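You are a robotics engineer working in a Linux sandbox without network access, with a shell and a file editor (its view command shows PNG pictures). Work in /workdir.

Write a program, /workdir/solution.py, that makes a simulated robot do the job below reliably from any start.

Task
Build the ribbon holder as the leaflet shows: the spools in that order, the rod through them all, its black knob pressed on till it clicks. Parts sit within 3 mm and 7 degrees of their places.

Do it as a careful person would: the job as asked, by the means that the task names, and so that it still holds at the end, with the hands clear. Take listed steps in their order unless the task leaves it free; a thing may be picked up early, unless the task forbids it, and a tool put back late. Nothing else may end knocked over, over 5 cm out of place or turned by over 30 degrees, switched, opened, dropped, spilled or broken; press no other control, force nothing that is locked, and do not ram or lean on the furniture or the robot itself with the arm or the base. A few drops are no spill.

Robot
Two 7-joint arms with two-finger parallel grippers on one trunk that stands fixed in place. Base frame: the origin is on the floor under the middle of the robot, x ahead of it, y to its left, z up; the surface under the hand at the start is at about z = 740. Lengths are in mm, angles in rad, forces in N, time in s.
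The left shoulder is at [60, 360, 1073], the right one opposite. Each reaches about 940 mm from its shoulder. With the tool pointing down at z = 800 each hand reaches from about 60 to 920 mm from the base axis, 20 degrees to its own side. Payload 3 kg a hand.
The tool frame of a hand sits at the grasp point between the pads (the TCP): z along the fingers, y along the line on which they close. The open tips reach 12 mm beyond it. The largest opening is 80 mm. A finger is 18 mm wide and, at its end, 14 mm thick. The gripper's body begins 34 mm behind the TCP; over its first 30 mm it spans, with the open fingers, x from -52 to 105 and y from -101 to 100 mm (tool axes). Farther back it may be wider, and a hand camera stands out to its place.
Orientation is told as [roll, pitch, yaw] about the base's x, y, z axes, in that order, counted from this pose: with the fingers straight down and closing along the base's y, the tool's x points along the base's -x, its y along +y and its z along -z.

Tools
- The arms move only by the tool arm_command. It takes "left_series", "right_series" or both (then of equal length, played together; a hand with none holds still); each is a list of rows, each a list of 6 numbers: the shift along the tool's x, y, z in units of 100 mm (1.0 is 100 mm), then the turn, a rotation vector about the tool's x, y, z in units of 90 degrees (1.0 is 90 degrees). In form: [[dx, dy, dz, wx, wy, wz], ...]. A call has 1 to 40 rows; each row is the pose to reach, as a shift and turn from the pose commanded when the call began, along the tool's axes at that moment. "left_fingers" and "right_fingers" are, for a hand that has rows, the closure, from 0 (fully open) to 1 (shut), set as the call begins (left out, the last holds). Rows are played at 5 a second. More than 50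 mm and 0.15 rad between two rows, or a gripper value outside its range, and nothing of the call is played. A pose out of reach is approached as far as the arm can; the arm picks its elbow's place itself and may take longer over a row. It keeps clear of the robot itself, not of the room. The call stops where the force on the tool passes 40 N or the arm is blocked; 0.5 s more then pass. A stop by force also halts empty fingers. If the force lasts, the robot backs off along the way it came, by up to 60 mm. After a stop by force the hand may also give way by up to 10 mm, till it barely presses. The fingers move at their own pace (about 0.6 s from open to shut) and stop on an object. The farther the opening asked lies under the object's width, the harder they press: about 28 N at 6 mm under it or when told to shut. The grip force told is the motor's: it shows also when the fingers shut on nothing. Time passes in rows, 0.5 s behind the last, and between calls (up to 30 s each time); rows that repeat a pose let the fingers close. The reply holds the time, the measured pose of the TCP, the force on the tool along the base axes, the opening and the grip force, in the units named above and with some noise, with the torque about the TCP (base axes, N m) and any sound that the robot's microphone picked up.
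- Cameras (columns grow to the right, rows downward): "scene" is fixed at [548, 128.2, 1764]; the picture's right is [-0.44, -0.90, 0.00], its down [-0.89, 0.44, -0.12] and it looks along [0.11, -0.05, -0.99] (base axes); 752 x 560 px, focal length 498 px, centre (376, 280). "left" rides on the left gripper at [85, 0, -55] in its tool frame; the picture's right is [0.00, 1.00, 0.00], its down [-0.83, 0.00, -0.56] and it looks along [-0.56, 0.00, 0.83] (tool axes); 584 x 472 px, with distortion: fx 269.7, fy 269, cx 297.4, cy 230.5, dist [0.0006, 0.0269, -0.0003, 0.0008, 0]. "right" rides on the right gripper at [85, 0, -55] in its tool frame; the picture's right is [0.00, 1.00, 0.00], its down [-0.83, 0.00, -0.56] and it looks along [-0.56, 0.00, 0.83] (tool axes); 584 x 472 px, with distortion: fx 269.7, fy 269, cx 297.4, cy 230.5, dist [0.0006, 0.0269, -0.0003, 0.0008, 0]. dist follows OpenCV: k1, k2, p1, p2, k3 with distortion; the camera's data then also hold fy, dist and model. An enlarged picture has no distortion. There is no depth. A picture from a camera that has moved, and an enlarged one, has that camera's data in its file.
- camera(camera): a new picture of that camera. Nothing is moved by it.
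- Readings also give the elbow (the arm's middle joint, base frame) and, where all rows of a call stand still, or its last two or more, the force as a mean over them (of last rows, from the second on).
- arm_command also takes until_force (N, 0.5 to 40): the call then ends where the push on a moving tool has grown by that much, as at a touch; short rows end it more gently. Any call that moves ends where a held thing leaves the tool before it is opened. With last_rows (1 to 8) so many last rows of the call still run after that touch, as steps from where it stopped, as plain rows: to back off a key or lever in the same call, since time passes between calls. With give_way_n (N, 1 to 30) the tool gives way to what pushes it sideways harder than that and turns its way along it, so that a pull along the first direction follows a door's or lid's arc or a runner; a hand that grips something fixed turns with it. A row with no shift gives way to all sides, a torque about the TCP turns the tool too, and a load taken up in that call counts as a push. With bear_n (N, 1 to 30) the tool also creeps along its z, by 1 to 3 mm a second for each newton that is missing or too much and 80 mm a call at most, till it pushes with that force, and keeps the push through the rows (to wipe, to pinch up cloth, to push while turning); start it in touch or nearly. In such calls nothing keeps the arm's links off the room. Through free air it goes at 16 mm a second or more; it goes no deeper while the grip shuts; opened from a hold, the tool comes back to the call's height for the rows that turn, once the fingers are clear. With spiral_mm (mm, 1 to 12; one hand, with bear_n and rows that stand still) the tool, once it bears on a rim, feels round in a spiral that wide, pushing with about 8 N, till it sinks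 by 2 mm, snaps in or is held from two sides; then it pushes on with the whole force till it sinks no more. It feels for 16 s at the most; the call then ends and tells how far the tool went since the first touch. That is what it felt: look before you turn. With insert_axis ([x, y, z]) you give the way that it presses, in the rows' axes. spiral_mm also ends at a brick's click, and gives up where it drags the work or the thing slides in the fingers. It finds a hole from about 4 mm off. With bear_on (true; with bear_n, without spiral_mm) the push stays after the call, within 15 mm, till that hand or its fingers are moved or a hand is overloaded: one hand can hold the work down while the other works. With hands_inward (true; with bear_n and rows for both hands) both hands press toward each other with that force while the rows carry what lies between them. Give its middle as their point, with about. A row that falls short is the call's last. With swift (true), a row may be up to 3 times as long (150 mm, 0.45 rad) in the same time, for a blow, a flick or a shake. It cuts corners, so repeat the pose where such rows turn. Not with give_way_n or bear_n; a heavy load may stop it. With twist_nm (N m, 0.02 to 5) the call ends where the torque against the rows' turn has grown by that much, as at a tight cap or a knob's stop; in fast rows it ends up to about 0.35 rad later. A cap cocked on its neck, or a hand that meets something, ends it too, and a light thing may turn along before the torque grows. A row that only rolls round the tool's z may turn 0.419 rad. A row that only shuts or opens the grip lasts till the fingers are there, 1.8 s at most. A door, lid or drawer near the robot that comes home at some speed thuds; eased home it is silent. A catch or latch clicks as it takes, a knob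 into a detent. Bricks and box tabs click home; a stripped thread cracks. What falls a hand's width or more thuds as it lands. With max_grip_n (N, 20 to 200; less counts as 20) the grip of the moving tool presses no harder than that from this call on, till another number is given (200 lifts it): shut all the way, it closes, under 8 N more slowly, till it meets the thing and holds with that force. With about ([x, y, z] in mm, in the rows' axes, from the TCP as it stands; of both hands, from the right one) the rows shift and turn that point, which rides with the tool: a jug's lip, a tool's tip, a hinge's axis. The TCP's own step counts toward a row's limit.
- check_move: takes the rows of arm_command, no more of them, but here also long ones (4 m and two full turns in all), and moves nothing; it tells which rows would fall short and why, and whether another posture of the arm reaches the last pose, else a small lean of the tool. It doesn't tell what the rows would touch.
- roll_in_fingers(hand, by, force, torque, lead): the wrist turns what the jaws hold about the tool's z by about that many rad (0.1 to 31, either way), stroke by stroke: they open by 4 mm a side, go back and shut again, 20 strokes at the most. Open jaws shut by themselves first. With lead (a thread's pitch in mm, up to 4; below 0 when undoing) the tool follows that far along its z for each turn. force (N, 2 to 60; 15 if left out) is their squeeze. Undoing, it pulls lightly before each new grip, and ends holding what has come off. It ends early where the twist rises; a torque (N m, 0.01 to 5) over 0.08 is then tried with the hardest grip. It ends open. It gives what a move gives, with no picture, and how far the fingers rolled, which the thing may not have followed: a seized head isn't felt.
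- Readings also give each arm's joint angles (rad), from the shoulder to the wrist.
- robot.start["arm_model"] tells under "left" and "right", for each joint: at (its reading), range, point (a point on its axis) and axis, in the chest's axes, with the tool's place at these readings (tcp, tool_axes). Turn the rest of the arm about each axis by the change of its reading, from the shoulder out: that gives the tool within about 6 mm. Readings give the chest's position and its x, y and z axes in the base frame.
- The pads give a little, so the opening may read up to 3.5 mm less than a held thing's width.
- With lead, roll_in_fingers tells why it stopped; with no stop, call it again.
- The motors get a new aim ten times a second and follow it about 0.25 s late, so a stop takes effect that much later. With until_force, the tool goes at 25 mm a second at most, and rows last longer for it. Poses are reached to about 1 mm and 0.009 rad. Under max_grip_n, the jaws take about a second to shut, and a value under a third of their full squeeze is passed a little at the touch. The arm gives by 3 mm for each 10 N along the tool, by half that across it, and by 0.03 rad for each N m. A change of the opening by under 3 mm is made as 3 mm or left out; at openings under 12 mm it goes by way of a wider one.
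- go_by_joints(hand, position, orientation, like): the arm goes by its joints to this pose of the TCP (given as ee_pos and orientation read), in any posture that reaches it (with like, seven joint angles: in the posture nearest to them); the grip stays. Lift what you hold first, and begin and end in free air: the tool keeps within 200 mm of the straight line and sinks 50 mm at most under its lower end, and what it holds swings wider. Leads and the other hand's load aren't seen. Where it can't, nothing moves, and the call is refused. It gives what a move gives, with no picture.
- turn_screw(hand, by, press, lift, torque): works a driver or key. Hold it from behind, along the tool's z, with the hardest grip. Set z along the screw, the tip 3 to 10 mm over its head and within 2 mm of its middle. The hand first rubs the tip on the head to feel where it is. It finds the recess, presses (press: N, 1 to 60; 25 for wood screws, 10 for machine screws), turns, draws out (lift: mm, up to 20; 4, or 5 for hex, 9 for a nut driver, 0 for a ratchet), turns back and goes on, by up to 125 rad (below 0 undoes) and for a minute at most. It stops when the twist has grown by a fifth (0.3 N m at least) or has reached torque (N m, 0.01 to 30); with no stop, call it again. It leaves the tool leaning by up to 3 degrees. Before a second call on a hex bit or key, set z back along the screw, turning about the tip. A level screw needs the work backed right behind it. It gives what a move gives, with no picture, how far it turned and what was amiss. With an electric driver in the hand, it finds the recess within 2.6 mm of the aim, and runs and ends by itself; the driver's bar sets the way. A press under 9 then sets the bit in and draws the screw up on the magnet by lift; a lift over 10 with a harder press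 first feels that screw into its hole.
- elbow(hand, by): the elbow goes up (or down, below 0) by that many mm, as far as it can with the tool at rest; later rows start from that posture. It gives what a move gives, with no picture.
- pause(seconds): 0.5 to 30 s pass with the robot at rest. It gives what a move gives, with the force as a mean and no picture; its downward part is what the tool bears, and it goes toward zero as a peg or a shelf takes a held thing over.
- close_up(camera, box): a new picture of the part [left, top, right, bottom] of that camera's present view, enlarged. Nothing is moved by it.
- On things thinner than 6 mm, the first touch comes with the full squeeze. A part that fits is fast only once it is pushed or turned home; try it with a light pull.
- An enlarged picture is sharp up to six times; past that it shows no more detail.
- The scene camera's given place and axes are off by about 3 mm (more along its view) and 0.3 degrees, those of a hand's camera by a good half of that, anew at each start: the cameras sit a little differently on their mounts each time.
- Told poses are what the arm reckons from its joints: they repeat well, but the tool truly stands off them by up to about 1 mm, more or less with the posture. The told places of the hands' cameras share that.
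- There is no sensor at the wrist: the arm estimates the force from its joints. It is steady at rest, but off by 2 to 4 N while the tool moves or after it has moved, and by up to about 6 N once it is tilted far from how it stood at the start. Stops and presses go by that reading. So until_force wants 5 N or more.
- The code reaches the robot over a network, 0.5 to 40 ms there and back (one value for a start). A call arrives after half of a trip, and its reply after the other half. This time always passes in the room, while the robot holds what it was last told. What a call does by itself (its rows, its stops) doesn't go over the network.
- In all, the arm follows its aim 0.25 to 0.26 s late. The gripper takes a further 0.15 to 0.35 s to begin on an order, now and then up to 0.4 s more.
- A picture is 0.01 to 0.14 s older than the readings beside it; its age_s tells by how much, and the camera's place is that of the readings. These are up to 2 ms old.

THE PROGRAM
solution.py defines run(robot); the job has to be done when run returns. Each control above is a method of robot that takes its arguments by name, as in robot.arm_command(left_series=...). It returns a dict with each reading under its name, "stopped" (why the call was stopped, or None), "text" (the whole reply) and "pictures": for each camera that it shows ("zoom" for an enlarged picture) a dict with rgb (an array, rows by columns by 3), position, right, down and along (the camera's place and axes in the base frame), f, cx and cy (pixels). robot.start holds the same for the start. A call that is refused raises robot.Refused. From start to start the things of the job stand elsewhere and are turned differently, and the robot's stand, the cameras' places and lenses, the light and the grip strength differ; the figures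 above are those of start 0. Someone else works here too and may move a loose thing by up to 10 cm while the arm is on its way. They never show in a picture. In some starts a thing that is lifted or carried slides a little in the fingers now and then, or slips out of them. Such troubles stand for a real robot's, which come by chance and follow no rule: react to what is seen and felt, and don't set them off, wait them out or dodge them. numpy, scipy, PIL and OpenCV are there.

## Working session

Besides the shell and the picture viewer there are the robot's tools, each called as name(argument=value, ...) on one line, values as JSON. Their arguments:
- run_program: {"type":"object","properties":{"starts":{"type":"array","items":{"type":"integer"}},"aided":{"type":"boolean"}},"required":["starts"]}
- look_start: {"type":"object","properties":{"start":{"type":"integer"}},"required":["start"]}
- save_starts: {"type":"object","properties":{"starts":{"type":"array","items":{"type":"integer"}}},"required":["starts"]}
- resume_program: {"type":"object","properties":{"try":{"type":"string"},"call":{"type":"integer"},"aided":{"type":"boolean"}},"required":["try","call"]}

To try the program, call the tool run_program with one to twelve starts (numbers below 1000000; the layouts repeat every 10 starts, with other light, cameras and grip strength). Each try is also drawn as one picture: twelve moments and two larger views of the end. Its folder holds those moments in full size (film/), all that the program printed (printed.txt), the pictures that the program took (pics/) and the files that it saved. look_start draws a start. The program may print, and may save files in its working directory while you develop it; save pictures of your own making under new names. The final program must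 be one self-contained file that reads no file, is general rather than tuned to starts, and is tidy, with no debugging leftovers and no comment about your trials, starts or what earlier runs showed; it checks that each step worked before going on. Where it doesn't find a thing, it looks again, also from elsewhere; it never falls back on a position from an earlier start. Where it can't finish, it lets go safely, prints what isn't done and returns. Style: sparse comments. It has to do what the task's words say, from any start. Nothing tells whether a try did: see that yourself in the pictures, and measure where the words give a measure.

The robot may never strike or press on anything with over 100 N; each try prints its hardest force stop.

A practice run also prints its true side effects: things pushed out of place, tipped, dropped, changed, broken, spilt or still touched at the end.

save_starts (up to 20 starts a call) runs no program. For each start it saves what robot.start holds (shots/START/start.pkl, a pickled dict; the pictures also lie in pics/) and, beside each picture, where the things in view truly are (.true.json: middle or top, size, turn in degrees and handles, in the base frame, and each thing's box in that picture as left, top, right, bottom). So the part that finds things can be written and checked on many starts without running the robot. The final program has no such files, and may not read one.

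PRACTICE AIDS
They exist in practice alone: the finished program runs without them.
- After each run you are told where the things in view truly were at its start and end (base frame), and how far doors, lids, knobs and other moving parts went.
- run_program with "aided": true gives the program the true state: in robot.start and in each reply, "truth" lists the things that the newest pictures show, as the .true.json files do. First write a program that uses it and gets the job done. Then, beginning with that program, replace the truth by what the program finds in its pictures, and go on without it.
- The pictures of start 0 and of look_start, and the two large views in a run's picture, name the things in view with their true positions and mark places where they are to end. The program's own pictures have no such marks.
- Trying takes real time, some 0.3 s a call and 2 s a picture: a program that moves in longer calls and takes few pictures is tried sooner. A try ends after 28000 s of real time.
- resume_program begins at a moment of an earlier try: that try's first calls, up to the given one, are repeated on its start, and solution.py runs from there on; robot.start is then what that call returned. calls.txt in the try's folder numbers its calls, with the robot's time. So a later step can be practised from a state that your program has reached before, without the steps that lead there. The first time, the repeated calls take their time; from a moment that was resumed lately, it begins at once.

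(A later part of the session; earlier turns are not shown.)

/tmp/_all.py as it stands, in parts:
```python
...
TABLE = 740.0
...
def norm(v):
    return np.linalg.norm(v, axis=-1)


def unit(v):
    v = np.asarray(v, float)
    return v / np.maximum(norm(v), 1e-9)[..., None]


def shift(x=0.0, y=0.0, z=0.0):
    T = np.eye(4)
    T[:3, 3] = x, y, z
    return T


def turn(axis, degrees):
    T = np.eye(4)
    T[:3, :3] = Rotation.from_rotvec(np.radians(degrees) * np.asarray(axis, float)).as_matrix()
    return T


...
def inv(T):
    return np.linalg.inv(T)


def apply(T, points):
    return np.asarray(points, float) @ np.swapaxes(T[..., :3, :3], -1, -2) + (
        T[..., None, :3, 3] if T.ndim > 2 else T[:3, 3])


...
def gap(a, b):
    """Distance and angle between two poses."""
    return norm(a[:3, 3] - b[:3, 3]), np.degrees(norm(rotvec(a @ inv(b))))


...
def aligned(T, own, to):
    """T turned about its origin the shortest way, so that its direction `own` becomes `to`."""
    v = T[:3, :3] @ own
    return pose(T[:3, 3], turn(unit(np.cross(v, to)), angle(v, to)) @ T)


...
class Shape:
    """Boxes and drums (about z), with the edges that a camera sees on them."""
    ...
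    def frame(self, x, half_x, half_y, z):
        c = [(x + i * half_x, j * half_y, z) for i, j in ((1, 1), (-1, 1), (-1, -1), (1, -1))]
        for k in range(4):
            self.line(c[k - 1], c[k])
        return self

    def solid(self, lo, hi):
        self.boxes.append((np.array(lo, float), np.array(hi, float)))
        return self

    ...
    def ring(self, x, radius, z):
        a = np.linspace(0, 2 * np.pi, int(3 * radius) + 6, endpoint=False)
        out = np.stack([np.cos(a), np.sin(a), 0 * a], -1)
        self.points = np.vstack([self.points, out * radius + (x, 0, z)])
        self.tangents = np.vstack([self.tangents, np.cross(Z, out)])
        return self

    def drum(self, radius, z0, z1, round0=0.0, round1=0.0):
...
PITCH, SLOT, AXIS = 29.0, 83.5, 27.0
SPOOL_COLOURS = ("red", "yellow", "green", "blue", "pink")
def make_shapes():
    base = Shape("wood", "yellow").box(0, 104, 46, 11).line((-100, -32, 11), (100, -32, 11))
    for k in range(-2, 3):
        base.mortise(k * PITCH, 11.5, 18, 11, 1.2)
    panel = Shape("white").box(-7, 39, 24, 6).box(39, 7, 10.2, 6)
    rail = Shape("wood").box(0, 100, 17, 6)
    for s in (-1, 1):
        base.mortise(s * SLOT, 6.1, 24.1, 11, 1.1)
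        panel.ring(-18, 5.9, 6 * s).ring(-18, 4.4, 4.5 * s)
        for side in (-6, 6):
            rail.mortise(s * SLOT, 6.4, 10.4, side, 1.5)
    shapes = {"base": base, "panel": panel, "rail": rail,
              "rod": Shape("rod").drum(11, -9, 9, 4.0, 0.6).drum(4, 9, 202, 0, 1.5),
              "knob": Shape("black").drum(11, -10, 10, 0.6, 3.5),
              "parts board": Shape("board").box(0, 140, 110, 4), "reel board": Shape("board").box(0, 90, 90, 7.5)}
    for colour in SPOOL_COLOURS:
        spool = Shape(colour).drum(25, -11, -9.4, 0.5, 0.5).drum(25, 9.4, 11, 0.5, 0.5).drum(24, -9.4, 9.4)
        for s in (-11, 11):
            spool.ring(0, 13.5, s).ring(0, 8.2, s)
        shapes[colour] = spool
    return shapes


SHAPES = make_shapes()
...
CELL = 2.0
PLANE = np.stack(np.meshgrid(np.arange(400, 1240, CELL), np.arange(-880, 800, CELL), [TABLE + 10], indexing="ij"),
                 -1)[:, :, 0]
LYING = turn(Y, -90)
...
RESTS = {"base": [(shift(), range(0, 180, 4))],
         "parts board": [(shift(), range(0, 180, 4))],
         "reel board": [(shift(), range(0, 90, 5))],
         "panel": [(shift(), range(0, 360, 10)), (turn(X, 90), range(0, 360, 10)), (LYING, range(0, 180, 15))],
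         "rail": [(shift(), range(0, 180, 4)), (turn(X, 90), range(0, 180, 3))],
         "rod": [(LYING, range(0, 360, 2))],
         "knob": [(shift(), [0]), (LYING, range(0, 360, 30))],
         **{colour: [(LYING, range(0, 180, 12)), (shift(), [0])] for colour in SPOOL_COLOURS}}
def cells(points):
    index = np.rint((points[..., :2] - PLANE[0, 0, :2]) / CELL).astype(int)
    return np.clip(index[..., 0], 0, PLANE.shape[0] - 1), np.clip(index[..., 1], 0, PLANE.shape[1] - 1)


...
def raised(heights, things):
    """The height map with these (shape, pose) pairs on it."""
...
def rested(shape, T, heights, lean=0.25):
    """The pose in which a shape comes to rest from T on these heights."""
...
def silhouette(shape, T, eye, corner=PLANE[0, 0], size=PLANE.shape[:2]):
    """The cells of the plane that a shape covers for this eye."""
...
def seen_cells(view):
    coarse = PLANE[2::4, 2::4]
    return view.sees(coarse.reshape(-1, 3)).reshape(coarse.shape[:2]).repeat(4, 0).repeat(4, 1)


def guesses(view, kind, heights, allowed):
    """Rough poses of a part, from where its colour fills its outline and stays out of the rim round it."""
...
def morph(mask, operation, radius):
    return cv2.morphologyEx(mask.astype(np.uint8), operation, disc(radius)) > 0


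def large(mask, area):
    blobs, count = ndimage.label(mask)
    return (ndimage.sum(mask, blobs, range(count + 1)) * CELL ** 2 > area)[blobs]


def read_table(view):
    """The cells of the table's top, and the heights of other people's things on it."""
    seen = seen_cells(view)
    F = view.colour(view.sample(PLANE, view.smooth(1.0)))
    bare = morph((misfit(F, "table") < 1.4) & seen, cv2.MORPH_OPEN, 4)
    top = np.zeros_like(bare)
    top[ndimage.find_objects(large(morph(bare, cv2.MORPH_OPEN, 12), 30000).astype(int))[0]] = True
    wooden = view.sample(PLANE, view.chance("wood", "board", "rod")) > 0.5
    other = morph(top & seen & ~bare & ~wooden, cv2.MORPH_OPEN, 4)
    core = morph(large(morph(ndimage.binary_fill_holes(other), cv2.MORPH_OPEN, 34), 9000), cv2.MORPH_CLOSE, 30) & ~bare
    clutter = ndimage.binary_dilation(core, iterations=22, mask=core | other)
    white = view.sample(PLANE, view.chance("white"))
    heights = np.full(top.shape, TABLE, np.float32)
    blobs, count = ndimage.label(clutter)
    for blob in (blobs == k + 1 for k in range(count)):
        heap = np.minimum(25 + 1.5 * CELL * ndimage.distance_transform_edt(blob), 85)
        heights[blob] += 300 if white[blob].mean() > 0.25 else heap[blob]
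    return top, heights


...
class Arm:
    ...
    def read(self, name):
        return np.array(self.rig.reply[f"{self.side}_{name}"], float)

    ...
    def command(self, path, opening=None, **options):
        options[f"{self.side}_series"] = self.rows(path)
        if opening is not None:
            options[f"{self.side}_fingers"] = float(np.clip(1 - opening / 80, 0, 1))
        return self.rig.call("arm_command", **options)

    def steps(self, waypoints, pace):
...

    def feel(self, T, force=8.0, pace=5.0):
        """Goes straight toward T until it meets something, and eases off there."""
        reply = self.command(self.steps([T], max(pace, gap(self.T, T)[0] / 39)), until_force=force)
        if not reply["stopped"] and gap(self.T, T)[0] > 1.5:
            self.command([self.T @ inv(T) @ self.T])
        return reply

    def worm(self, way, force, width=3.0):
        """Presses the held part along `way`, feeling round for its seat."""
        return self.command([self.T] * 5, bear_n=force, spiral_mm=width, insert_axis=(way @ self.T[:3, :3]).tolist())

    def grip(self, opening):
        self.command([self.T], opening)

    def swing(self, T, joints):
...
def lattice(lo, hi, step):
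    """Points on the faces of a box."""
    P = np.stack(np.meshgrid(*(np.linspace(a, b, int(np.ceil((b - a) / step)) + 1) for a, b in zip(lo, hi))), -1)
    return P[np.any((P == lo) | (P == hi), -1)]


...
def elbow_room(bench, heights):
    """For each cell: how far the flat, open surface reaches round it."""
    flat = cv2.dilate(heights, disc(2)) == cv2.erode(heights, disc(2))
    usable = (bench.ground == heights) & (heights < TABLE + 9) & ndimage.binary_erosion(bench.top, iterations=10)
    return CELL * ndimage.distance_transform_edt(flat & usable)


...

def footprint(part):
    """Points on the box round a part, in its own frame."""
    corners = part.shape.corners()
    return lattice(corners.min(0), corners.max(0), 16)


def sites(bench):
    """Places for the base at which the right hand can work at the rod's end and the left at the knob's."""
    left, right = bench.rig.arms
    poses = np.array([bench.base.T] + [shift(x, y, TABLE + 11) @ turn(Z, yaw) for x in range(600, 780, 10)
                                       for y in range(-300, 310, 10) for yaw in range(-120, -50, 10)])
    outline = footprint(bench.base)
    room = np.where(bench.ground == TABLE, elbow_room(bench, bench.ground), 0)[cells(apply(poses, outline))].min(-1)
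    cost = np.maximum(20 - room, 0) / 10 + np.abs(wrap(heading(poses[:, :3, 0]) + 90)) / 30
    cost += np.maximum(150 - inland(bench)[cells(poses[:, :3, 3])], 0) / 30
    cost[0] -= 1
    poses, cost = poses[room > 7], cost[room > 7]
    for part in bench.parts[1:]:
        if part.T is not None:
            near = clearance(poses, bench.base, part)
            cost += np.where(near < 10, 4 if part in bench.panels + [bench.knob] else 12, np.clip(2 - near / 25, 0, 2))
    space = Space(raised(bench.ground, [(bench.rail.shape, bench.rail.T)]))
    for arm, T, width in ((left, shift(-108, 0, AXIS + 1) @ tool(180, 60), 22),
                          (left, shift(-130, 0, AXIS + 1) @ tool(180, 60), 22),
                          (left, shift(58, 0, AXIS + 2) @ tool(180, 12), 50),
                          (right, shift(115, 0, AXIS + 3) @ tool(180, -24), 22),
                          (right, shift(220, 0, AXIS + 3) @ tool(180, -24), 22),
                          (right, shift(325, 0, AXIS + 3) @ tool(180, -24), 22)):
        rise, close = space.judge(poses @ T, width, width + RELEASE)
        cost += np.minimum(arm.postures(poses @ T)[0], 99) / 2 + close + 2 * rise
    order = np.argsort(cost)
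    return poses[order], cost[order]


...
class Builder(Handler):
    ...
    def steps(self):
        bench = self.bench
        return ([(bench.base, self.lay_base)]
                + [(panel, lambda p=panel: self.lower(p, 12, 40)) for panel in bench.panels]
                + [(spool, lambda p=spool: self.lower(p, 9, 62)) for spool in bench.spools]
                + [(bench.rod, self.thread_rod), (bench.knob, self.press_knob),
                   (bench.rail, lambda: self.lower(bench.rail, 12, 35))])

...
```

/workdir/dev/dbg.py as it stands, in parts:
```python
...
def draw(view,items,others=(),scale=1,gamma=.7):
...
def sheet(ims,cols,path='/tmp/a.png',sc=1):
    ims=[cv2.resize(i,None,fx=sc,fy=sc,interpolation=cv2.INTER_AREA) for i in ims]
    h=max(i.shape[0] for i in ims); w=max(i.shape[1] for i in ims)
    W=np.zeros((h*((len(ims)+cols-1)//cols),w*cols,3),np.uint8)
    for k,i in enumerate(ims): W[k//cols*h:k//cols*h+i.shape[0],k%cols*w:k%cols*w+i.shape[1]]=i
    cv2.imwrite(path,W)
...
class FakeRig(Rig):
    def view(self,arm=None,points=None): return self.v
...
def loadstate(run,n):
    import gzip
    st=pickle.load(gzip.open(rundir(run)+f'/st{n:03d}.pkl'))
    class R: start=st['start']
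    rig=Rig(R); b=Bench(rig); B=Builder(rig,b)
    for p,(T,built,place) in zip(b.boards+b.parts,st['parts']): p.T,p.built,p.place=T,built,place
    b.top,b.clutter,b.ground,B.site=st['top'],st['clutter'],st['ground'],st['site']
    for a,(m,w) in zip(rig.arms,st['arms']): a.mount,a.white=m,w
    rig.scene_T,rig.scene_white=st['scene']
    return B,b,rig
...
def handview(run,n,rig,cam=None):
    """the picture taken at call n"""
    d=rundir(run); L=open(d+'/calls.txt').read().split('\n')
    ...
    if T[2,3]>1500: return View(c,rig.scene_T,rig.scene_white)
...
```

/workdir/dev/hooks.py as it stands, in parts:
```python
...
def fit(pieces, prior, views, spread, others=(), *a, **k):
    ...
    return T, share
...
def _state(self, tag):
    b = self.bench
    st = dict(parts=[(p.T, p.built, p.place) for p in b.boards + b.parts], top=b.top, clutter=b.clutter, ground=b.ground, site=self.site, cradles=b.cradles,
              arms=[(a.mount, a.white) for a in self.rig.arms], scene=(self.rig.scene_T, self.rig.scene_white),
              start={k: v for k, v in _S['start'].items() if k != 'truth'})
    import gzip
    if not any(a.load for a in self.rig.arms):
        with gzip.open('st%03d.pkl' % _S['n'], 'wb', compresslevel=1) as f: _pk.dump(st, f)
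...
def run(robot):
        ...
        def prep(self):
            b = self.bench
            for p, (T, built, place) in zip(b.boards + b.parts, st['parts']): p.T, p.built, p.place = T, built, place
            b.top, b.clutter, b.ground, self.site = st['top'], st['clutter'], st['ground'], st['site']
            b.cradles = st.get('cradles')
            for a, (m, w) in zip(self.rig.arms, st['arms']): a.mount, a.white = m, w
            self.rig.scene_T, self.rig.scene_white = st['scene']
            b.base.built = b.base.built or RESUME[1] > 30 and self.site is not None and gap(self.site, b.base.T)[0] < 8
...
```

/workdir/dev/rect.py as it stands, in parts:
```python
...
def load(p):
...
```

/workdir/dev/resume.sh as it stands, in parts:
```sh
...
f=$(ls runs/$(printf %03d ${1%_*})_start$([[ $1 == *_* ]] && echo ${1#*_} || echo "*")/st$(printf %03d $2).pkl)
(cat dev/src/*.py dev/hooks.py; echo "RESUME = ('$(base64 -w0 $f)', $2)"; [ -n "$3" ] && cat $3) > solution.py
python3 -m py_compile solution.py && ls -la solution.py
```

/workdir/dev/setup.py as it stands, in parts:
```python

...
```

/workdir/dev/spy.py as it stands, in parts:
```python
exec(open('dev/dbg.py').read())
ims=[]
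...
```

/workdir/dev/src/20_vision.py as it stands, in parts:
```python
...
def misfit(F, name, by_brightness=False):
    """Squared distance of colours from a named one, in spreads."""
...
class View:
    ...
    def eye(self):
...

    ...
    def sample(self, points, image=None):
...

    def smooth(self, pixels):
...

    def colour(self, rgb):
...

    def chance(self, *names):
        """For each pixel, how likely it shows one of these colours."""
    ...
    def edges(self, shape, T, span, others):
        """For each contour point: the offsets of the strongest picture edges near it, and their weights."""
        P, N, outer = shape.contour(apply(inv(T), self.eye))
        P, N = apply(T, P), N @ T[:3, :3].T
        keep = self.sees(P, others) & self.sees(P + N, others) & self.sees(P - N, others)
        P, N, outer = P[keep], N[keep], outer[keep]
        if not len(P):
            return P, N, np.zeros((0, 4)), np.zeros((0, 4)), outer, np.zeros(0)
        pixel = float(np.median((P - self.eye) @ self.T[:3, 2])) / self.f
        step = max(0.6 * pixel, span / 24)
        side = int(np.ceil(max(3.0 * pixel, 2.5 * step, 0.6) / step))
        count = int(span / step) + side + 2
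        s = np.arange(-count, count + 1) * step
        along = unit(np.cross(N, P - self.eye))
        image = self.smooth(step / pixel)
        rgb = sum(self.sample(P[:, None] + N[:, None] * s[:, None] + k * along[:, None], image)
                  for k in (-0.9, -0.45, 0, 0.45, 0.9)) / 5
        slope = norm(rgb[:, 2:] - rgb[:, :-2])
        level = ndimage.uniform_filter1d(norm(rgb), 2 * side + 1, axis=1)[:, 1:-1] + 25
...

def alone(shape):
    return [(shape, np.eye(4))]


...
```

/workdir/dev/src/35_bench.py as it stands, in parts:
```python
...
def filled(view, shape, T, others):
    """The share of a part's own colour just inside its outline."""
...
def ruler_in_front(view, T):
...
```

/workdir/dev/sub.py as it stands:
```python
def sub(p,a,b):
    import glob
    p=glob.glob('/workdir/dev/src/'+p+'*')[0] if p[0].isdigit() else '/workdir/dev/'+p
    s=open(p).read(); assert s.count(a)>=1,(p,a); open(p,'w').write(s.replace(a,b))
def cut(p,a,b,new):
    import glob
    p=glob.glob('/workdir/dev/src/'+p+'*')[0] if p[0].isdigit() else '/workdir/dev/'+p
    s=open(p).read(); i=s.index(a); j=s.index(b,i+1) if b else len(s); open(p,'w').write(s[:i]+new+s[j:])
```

View /tmp/a.png

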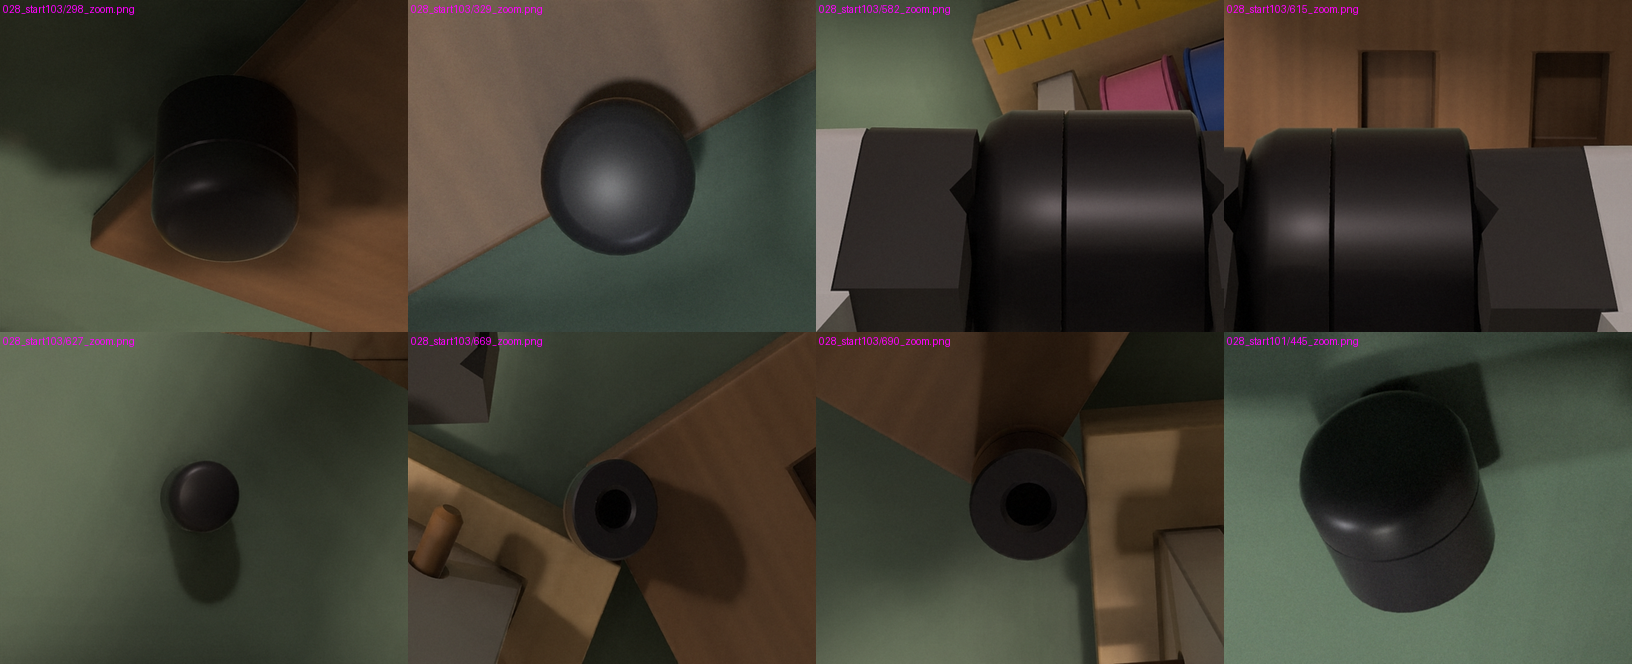

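```bash
cd /workdir && python3 - <<'E'
exec(open('dev/sub.py').read())
sub('10','''Shape("black").drum(11, -10, 10, 0.6, 3.5),''','''Shape("black").drum(11, -10, 10, 0.6, 4.2).ring(0, 11, 2).ring(0, 5.4, -10).ring(0, 4.2, -9),''')
sub('25','''"knob": [(shift(), [0]), (LYING, range(0, 360, 30))],''','''"knob": [(shift(), [0]), (LYING, range(0, 360, 30)), (turn(X, 180), [0])],''')
cut('25','def read_table',None,'''def read_table(view):
    """The cells of the table's top, those that are in sight, and the heights of other people's things."""
    seen = seen_cells(view)
    F = view.colour(view.sample(PLANE, view.smooth(1.0)))
    bare = morph((misfit(F, "table") < 1.4) & seen, cv2.MORPH_OPEN, 4)
    top = np.zeros_like(bare)
    top[ndimage.find_objects(large(morph(bare, cv2.MORPH_OPEN, 12), 30000).astype(int))[0]] = True
    wooden = view.sample(PLANE, view.chance("wood", "board", "rod")) > 0.5
    other = morph(top & seen & ~bare & ~wooden, cv2.MORPH_OPEN, 4)
    core = morph(large(morph(ndimage.binary_fill_holes(other), cv2.MORPH_OPEN, 34), 9000), cv2.MORPH_CLOSE, 30) & ~bare
    clutter = ndimage.binary_dilation(core, iterations=22, mask=core | other)
    white = view.sample(PLANE, view.chance("white"))
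    heights = np.full(top.shape, TABLE, np.float32)
    blobs, count = ndimage.label(clutter)
    for blob in (blobs == k + 1 for k in range(count)):
        heap = np.minimum(20 + CELL * ndimage.distance_transform_edt(blob), 60)
        heights[blob] += 300 if white[blob].mean() > 0.25 else heap[blob]
    return top, seen, heights
''')
# arm
cut('30','    def feel(self','    def worm','''    def feel(self, T, force=8.0, pace=5.0):
        """Goes straight toward T until it meets something, and eases off there."""
        way = unit((T - self.T)[:3, 3])
        reply = self.command(self.steps([T], max(pace, gap(self.T, T)[0] / 39)), until_force=force)
        if not reply["stopped"] and (T - self.T)[:3, 3] @ way > 2.5:
            self.command([self.T @ inv(T) @ self.T])
        return reply

    def bear(self, path, way, force, **options):
        """Follows a path while it presses along `way`."""
        return self.command(path, bear_n=force, insert_axis=(way @ self.T[:3, :3]).tolist(), **options)

''')
sub('30','''        return self.command([self.T] * 5, bear_n=force, spiral_mm=width, insert_axis=(way @ self.T[:3, :3]).tolist())''','''        return self.bear([self.T] * 5, way, force, spiral_mm=width)''')
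sub('30','''        self.command([self.T], opening)
''','''        if self.command([self.T], opening)["stopped"]:
            self.command([self.T], opening)
''')
E
sed -n 1,12p dev/src/35_bench.py >/dev/null
cat > /tmp/new35.py <<'E'


# ---------------------------------------------------------------- what lies where

CRADLES = Shape().solid((-8, -8, 19), (1, 8, 30)).solid((-8, -8, 163), (1, 8, 174))
UNSEEN = 40.0


class Part:
    def __init__(self, name, kind, place=None):
        self.name, self.kind, self.shape = name, kind, SHAPES[kind]
        self.place = place
        self.T, self.built = None, False
        self.misses = []

    def corners(self, T=None):
        return apply(self.T if T is None else T, self.shape.corners())

    def middle(self, T=None):
        return self.corners(T).mean(0)


class Bench:
    """The parts, the boards and all else on the table."""

    def __init__(self, rig):
        self.rig = rig
        self.base = Part("base", "base")
        self.panels = [Part(f"{which} panel", "panel") for which in ("first", "second")]
        self.spools = [Part(f"{colour} spool", colour) for colour in SPOOL_COLOURS]
        self.rod = Part("rod", "rod", shift(98.5, 0, AXIS) @ LYING)
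        self.knob = Part("knob", "knob", shift(-100.5, 0, AXIS) @ LYING)
        self.rail = Part("top rail", "rail", shift(0, 0, 83))
        self.boards = [Part(kind, kind) for kind in ("parts board", "reel board")]
        self.parts = [self.base, *self.panels, *self.spools, self.rod, self.knob, self.rail]
        self.top = self.seen = self.clutter = self.ground = self.cradles = None

    def held(self):
        return [arm.load.part for arm in self.rig.arms if arm.load]

    def loose(self):
        return [p for p in self.parts[1:] if not p.built and p not in self.held()]

    def mounted(self):
        return [p for p in self.parts[1:] if p.built]

    def things(self, *without):
        return [(p.shape, p.T) for p in self.parts if p.T is not None and p not in [*self.held(), *without]]

    def heights(self, *without):
        """The height map; what no picture has shown counts as covered."""
        return raised(np.maximum(self.ground, TABLE + UNSEEN * (self.top & ~self.seen)), self.things(*without))

    def set_base(self, T):
        self.base.T = T
        for part in self.mounted():
            part.T = T @ part.place

    def map_table(self, view):
        self.top, self.seen, self.clutter = read_table(view)
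        self.ground = self.clutter

    def map_boards(self):
        self.ground = raised(self.clutter, [(board.shape, board.T) for board in self.boards if board.T is not None])
        if self.cradles is not None:
            self.ground = raised(self.ground, [(CRADLES, self.boards[0].T @ self.cradles)])

    def map_cradles(self):
        board = self.boards[0]
        if board.T is not None and self.rod.T is not None:
            flat = aligned(self.rod.T, Z, self.rod.T[:3, 2] * (X + Y))
            self.cradles = inv(board.T) @ aligned(flat, X, Z)
            self.map_boards()

    def rest(self, part, T, eye=None):
        """T at the height and slant that the things under the part give it.

        With the `eye` that saw it at T, the level nearest to that is chosen.
        """
        heights = raised(self.ground, self.things(part))
        corners, middle = part.corners(T), part.middle(T)
        low, level = corners[:, 2].min(), np.median(heights[cells((corners + middle) / 2)])
        if part.kind in ("panel", "rail"):
            return rested(part.shape, T, ndimage.grey_erosion(heights, 2))
        if part is self.base or part in self.boards:
            level = TABLE
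        elif part is self.rod:
            if abs(level - TABLE - 8) > 3:
                return rested(part.shape, T, ndimage.grey_erosion(heights, 2))
            level = TABLE + 13
        elif eye is not None:
            levels = heights[cells(corners)]
            level = levels[np.abs(levels - low).argmin()]
            return shift(*(middle - eye) * (level - low) / min(middle[2] - eye[2], -50)) @ T
        elif part in self.spools and abs(T[2, 2]) < 0.5 and abs(level - TABLE - 15) < 3:
            level -= 9
        return shift(z=level - low) @ T

    def measure(self, part, view, prior, reach=8.0):
        """Fits a part that lies loose; gives its pose and how well the picture bears that out."""
        others = [] if part in self.boards else self.things(part)
        if part is self.base:
            others = self.things(part, *self.mounted()) + [(p.shape, prior @ p.place) for p in self.mounted()]
        near = view.eye[2] < 1400

        def fitted(T, depth, slant, span):
            T, share = fit(alone(part.shape), T, [view], np.array([8, 8, depth, slant, slant, 12]), others, span)
            return T, share * min(1.0, filled(view, part.shape, T, others) / 0.6)

        T = self.rest(part, prior)
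        slant = 3.0 if near and np.abs(T[2, :3]).max() < 0.9995 else 0.2
        if near and part is self.knob:
            T = self.rest(part, fitted(T, 10, slant, reach)[0], view.eye)
        else:
            T = self.rest(part, fitted(T, 1, slant, reach)[0])
        T, share = fitted(T, 1, slant, 4)
        best = T if near else self.rest(part, T), share
        if share < 0.8 and part not in self.boards:
            for start in (T, prior):
                T, share = fitted(start, 12 if near else 2, 15, reach)
                best = max(best, (T, share - 0.1), key=lambda b: b[1])
        return best

    def best_of(self, part, view, poses):
        return max((self.measure(part, view, T, 5.5) for T in poses), key=lambda b: b[1])

    def refine(self, view, part):
        """Measures the boards and the loose parts near one that is to be taken."""
        for other in self.boards + self.loose():
            if other is not part and other.T is not None:
                if norm(apply(other.T, footprint(other)) - part.middle()).min() < 70:
                    T, share = self.measure(other, view, other.T, 5.5)
                    if share > 0.75 and gap(T, other.T)[0] < 9 and gap(T, other.T)[1] < 4:
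                        other.T = T
                        self.map_boards()

    def find(self, part, view, arm=None, least=0.5):
        """Searches a whole picture for a part, and looks closely at what may be it."""
        allowed = self.top & seen_cells(view) & ~morph(self.clutter > TABLE, cv2.MORPH_DILATE, 4)
        for other in self.boards + self.parts:
            alike = other.shape.colours[0] == part.shape.colours[0] or (part is self.rod and other is self.rail)
            if alike and other is not part and other.T is not None:
                allowed &= silhouette(other.shape, other.T, view.eye) == 0
        heights = self.clutter if part in self.boards + [self.base] else raised(self.ground, self.things(part))
        inside = morph(self.top, cv2.MORPH_ERODE, 20)
        rough = [T for _, T in guesses(view, part.kind, heights, allowed) if inside[cells(part.middle(T))]]
        best, near = (least, None), 0.6 * np.ptp(part.shape.corners(), axis=0).max()
        for _ in range(3):
            if not rough or best[0] > 0.75:
                break
            here = [norm(part.middle(T) - part.middle(rough[0])) < near for T in rough]
            close = self.close_up(arm, np.vstack([part.corners(T) for T, h in zip(rough, here) if h]))
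            for k, T in enumerate(T for T, h in zip(rough, here) if h):
                T, share = self.measure(part, close, T)
                if part is self.base:
                    T = ruler_in_front(close, T)
                best = max(best, (share - 0.02 * k, T), key=lambda b: b[0])
            rough = [T for T, h in zip(rough, here) if not h]
        if best[1] is not None:
            part.T = best[1]
            self.seen |= morph(raised(0 * self.ground, [(part.shape, part.T)]) > 0, cv2.MORPH_DILATE, 40)
        return best[1] is not None

    def close_up(self, arm, points):
        return self.rig.view(arm, np.vstack([points - 10, points + 10]))


def footprint(part):
    """Points on the box round a part, in its own frame."""
    corners = part.shape.corners()
    return lattice(corners.min(0), corners.max(0), 16)


def doubles(part):
    """Poses that a rod or a knob is easily taken for."""
    if part.kind == "rod":
        return [part.T @ shift(z=d) for d in range(-30, 31, 10)] + [part.T @ shift(z=193) @ turn(X, 180)]
    return [part.T] + [shift(*part.T[:3, 3]) @ turn(Z, yaw) @ rest for rest, yaws in RESTS[part.kind] for yaw in yaws]


E
sed -n '/^def filled/,$p' dev/src/35_bench.py >> /tmp/new35.py; cp /tmp/new35.py dev/src/35_bench.py
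python3 - <<'E'
exec(open('dev/sub.py').read())
cut('45','def footprint','def sites','')
sub('45','''    usable = (bench.ground == heights) & (heights < TABLE + 9) & ndimage.binary_erosion(bench.top, iterations=10)''','''    usable = (bench.ground == heights) & (heights < TABLE + 9) & bench.seen & morph(bench.top, cv2.MORPH_ERODE, 20)''')
sub('hooks.py',"cradles=b.cradles,","cradles=b.cradles, seen=b.seen,")
sub('hooks.py',"b.cradles = st.get('cradles')","b.cradles, b.seen = st.get('cradles'), st.get('seen', st['top'].copy())")
sub('setup.py',"    for a, (m, w)","    b.cradles, b.seen = st.get('cradles'), st.get('seen', st['top'].copy())\n    for a, (m, w)")
sub('dbg.py',"    for a,(m,w) in zip","    b.cradles, b.seen = st.get('cradles'), st.get('seen', st['top'].copy())\n    for a,(m,w) in zip")
exec(open('dev/dbg.py').read())
ims=[]
for run,st,n,cam,p in (('28_103',256,263,'left',(645,-290,758)),('28_103',282,293,'right',(645,-290,758)),('28_103',534,578,'left',(592,365,750)),('28_103',627,619,'left',(657,276,750)),('28_103',627,639,'left',(648,275,750)),('28_101',337,401,'left',(610,117,750))):
    B,b,rig=loadstate(run,st); v=handview(run,n,rig,cam); k=b.knob; k.T=shift(*p[:2],750)
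    t=time.time(); res=[b.measure(k,v,T,5.5) for T in doubles(k)]
    print(n,'%.1fs'%(time.time()-t),np.array([r[1] for r in res]))
    T,s=max(res,key=lambda r:r[1]); print('   ',T[:3,3],T[:3,2]); ims.append(draw(v,[(k.shape,T)],gamma=.5))
sheet(ims,3,sc=.8)
E
```

```text
263 2.4s [0.16 0.16 0.63 0.78 0.83 0.81 0.8  0.62 0.8  0.82 0.87 0.85 0.83 0.8  0.75]
    [ 646.32 -296.48  751.05] [0.8 0.6 0. ]
293 2.5s [0.93 0.93 0.6  0.81 0.79 0.76 0.68 0.73 0.74 0.71 0.72 0.79 0.78 0.83 0.96]
    [ 644.25 -291.8   749.99] [-0.  0. -1.]Traceback (most recent call last):
  File "<stdin>", line 11, in <module>
  File "<string>", line 45, in loadstate
    binary_file = GzipFile(filename, gz_mode, compresslevel)
    fileobj = self.myfileobj = builtins.open(filename, mode or 'rb')
                               ~~~~~~~~~~~~~^^^^^^^^^^^^^^^^^^^^^^^^
FileNotFoundError: [Errno 2] No such file or directory: '/workdir/runs/028_start103/st534.pkl'
```

View /tmp/a.png

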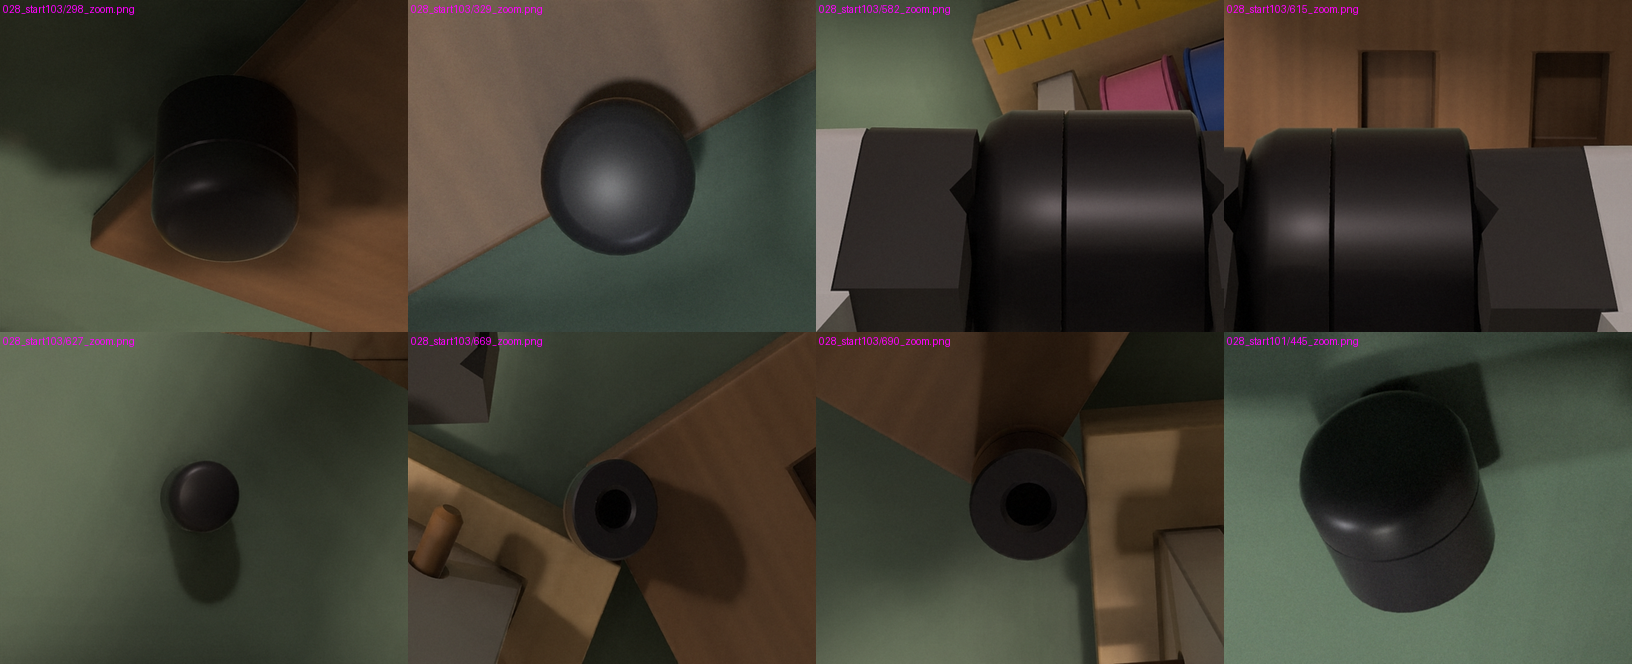

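```bash
cd /workdir && python3 - <<'E'
exec(open('dev/sub.py').read())
sub('20','''        pixel = float(np.median((P - self.eye) @ self.T[:3, 2])) / self.f
        step = max(0.6 * pixel, span / 24)
''','''        pixel = float(np.median((P - self.eye) @ self.T[:3, 2])) / self.f
        step = max(0.6 * pixel, span / 24, 0.15)
''')
sub('20','''def alone(shape):''','''def crispness(view, shape, T, others):
    """How sharply a picture shows a shape's edges just where they should be."""
    _, _, offset, weight, _, pixel = view.edges(shape, T, 1.0, others)
    close = np.exp(-0.5 * (offset / (0.12 + 0.4 * pixel[:, None])) ** 2)
    return float((weight * close).max(1, initial=0).sum() / (len(weight) + 10))


def alone(shape):''')
E
cat > /tmp/k.py <<'E'
exec(open('dev/dbg.py').read())
ims=[]
for run,st,n,cam,p in (('28_103',256,263,'left',(645,-290,758)),('28_103',282,293,'right',(645,-290,758)),('28_103',453,578,'left',(592,365,750)),('28_103',627,619,'left',(657,276,750)),('28_103',627,639,'left',(648,275,750)),('28_101',337,401,'left',(610,117,750))):
    B,b,rig=loadstate(run,st); v=handview(run,n,rig,cam); k=b.knob; k.T=shift(*p)
    t=time.time(); res=[]
    for T in doubles(k):
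        T=fit(alone(k.shape),T,[v],np.array([8,8,8,3,3,15]),b.things(k),8)[0]
        T,s=fit(alone(k.shape),T,[v],np.array([8,8,8,3,3,15]),b.things(k),2)
        res.append((T,s,crispness(v,k.shape,T,b.things(k))))
    print(n,'%.1fs'%(time.time()-t),np.array([r[1] for r in res])); print('        ',np.array([r[2] for r in res]))
    T,s,c=max(res,key=lambda r:r[2]); print('   ',T[:3,3],T[:3,2]); ims.append(draw(v,[(k.shape,T)],gamma=.5))
sheet(ims,3,sc=.8)
E
python3 /tmp/k.py
```

```text
263 1.3s [0.78 0.78 0.7  0.58 0.6  0.68 0.71 0.7  0.62 0.64 0.62 0.55 0.68 0.62 0.73]
         [0.32 0.32 0.13 0.1  0.16 0.15 0.2  0.18 0.16 0.14 0.14 0.13 0.18 0.13 0.19]
    [ 644.88 -293.44  757.82] [0. 0. 1.]
293 1.2s [0.86 0.86 0.65 0.71 0.73 0.69 0.6  0.58 0.48 0.76 0.81 0.74 0.75 0.71 0.97]
         [0.33 0.33 0.16 0.17 0.18 0.15 0.16 0.14 0.13 0.2  0.18 0.14 0.18 0.19 0.38]
    [ 644.63 -292.21  750.41] [ 0.01 -0.03 -1.  ]
578 1.2s [0.88 0.88 0.65 0.7  0.7  0.72 0.63 0.61 0.6  0.78 0.71 0.75 0.68 0.75 0.94]
         [0.44 0.44 0.15 0.18 0.19 0.2  0.21 0.15 0.2  0.19 0.25 0.25 0.22 0.18 0.39]
    [590.22 364.09 753.87] [-0.02 -0.02  1.  ]
619 1.2s [0.9  0.9  0.68 0.65 0.63 0.58 0.61 0.65 0.73 0.63 0.72 0.71 0.67 0.6  0.97]
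         [0.37 0.37 0.18 0.18 0.24 0.17 0.17 0.2  0.19 0.14 0.23 0.2  0.23 0.22 0.57]
    [652.08 279.05 757.7 ] [ 0.13 -0.18 -0.97]
639 1.2s [0.69 0.69 0.63 0.68 0.58 0.65 0.59 0.58 0.65 0.57 0.64 0.79 0.79 0.59 0.79]
         [0.34 0.34 0.18 0.18 0.18 0.21 0.17 0.2  0.22 0.16 0.21 0.23 0.24 0.2  0.41]
    [649.01 277.94 759.94] [-0.05 -0.01 -1.  ]
401 1.3s [0.61 0.61 0.4  0.44 0.56 0.71 0.72 0.65 0.62 0.67 0.94 0.94 0.94 0.94 0.6 ]
         [0.15 0.15 0.09 0.08 0.11 0.2  0.21 0.16 0.11 0.15 0.47 0.47 0.47 0.48 0.18]
    [608.87 118.73 751.14] [-0.27  0.96  0.  ]
```

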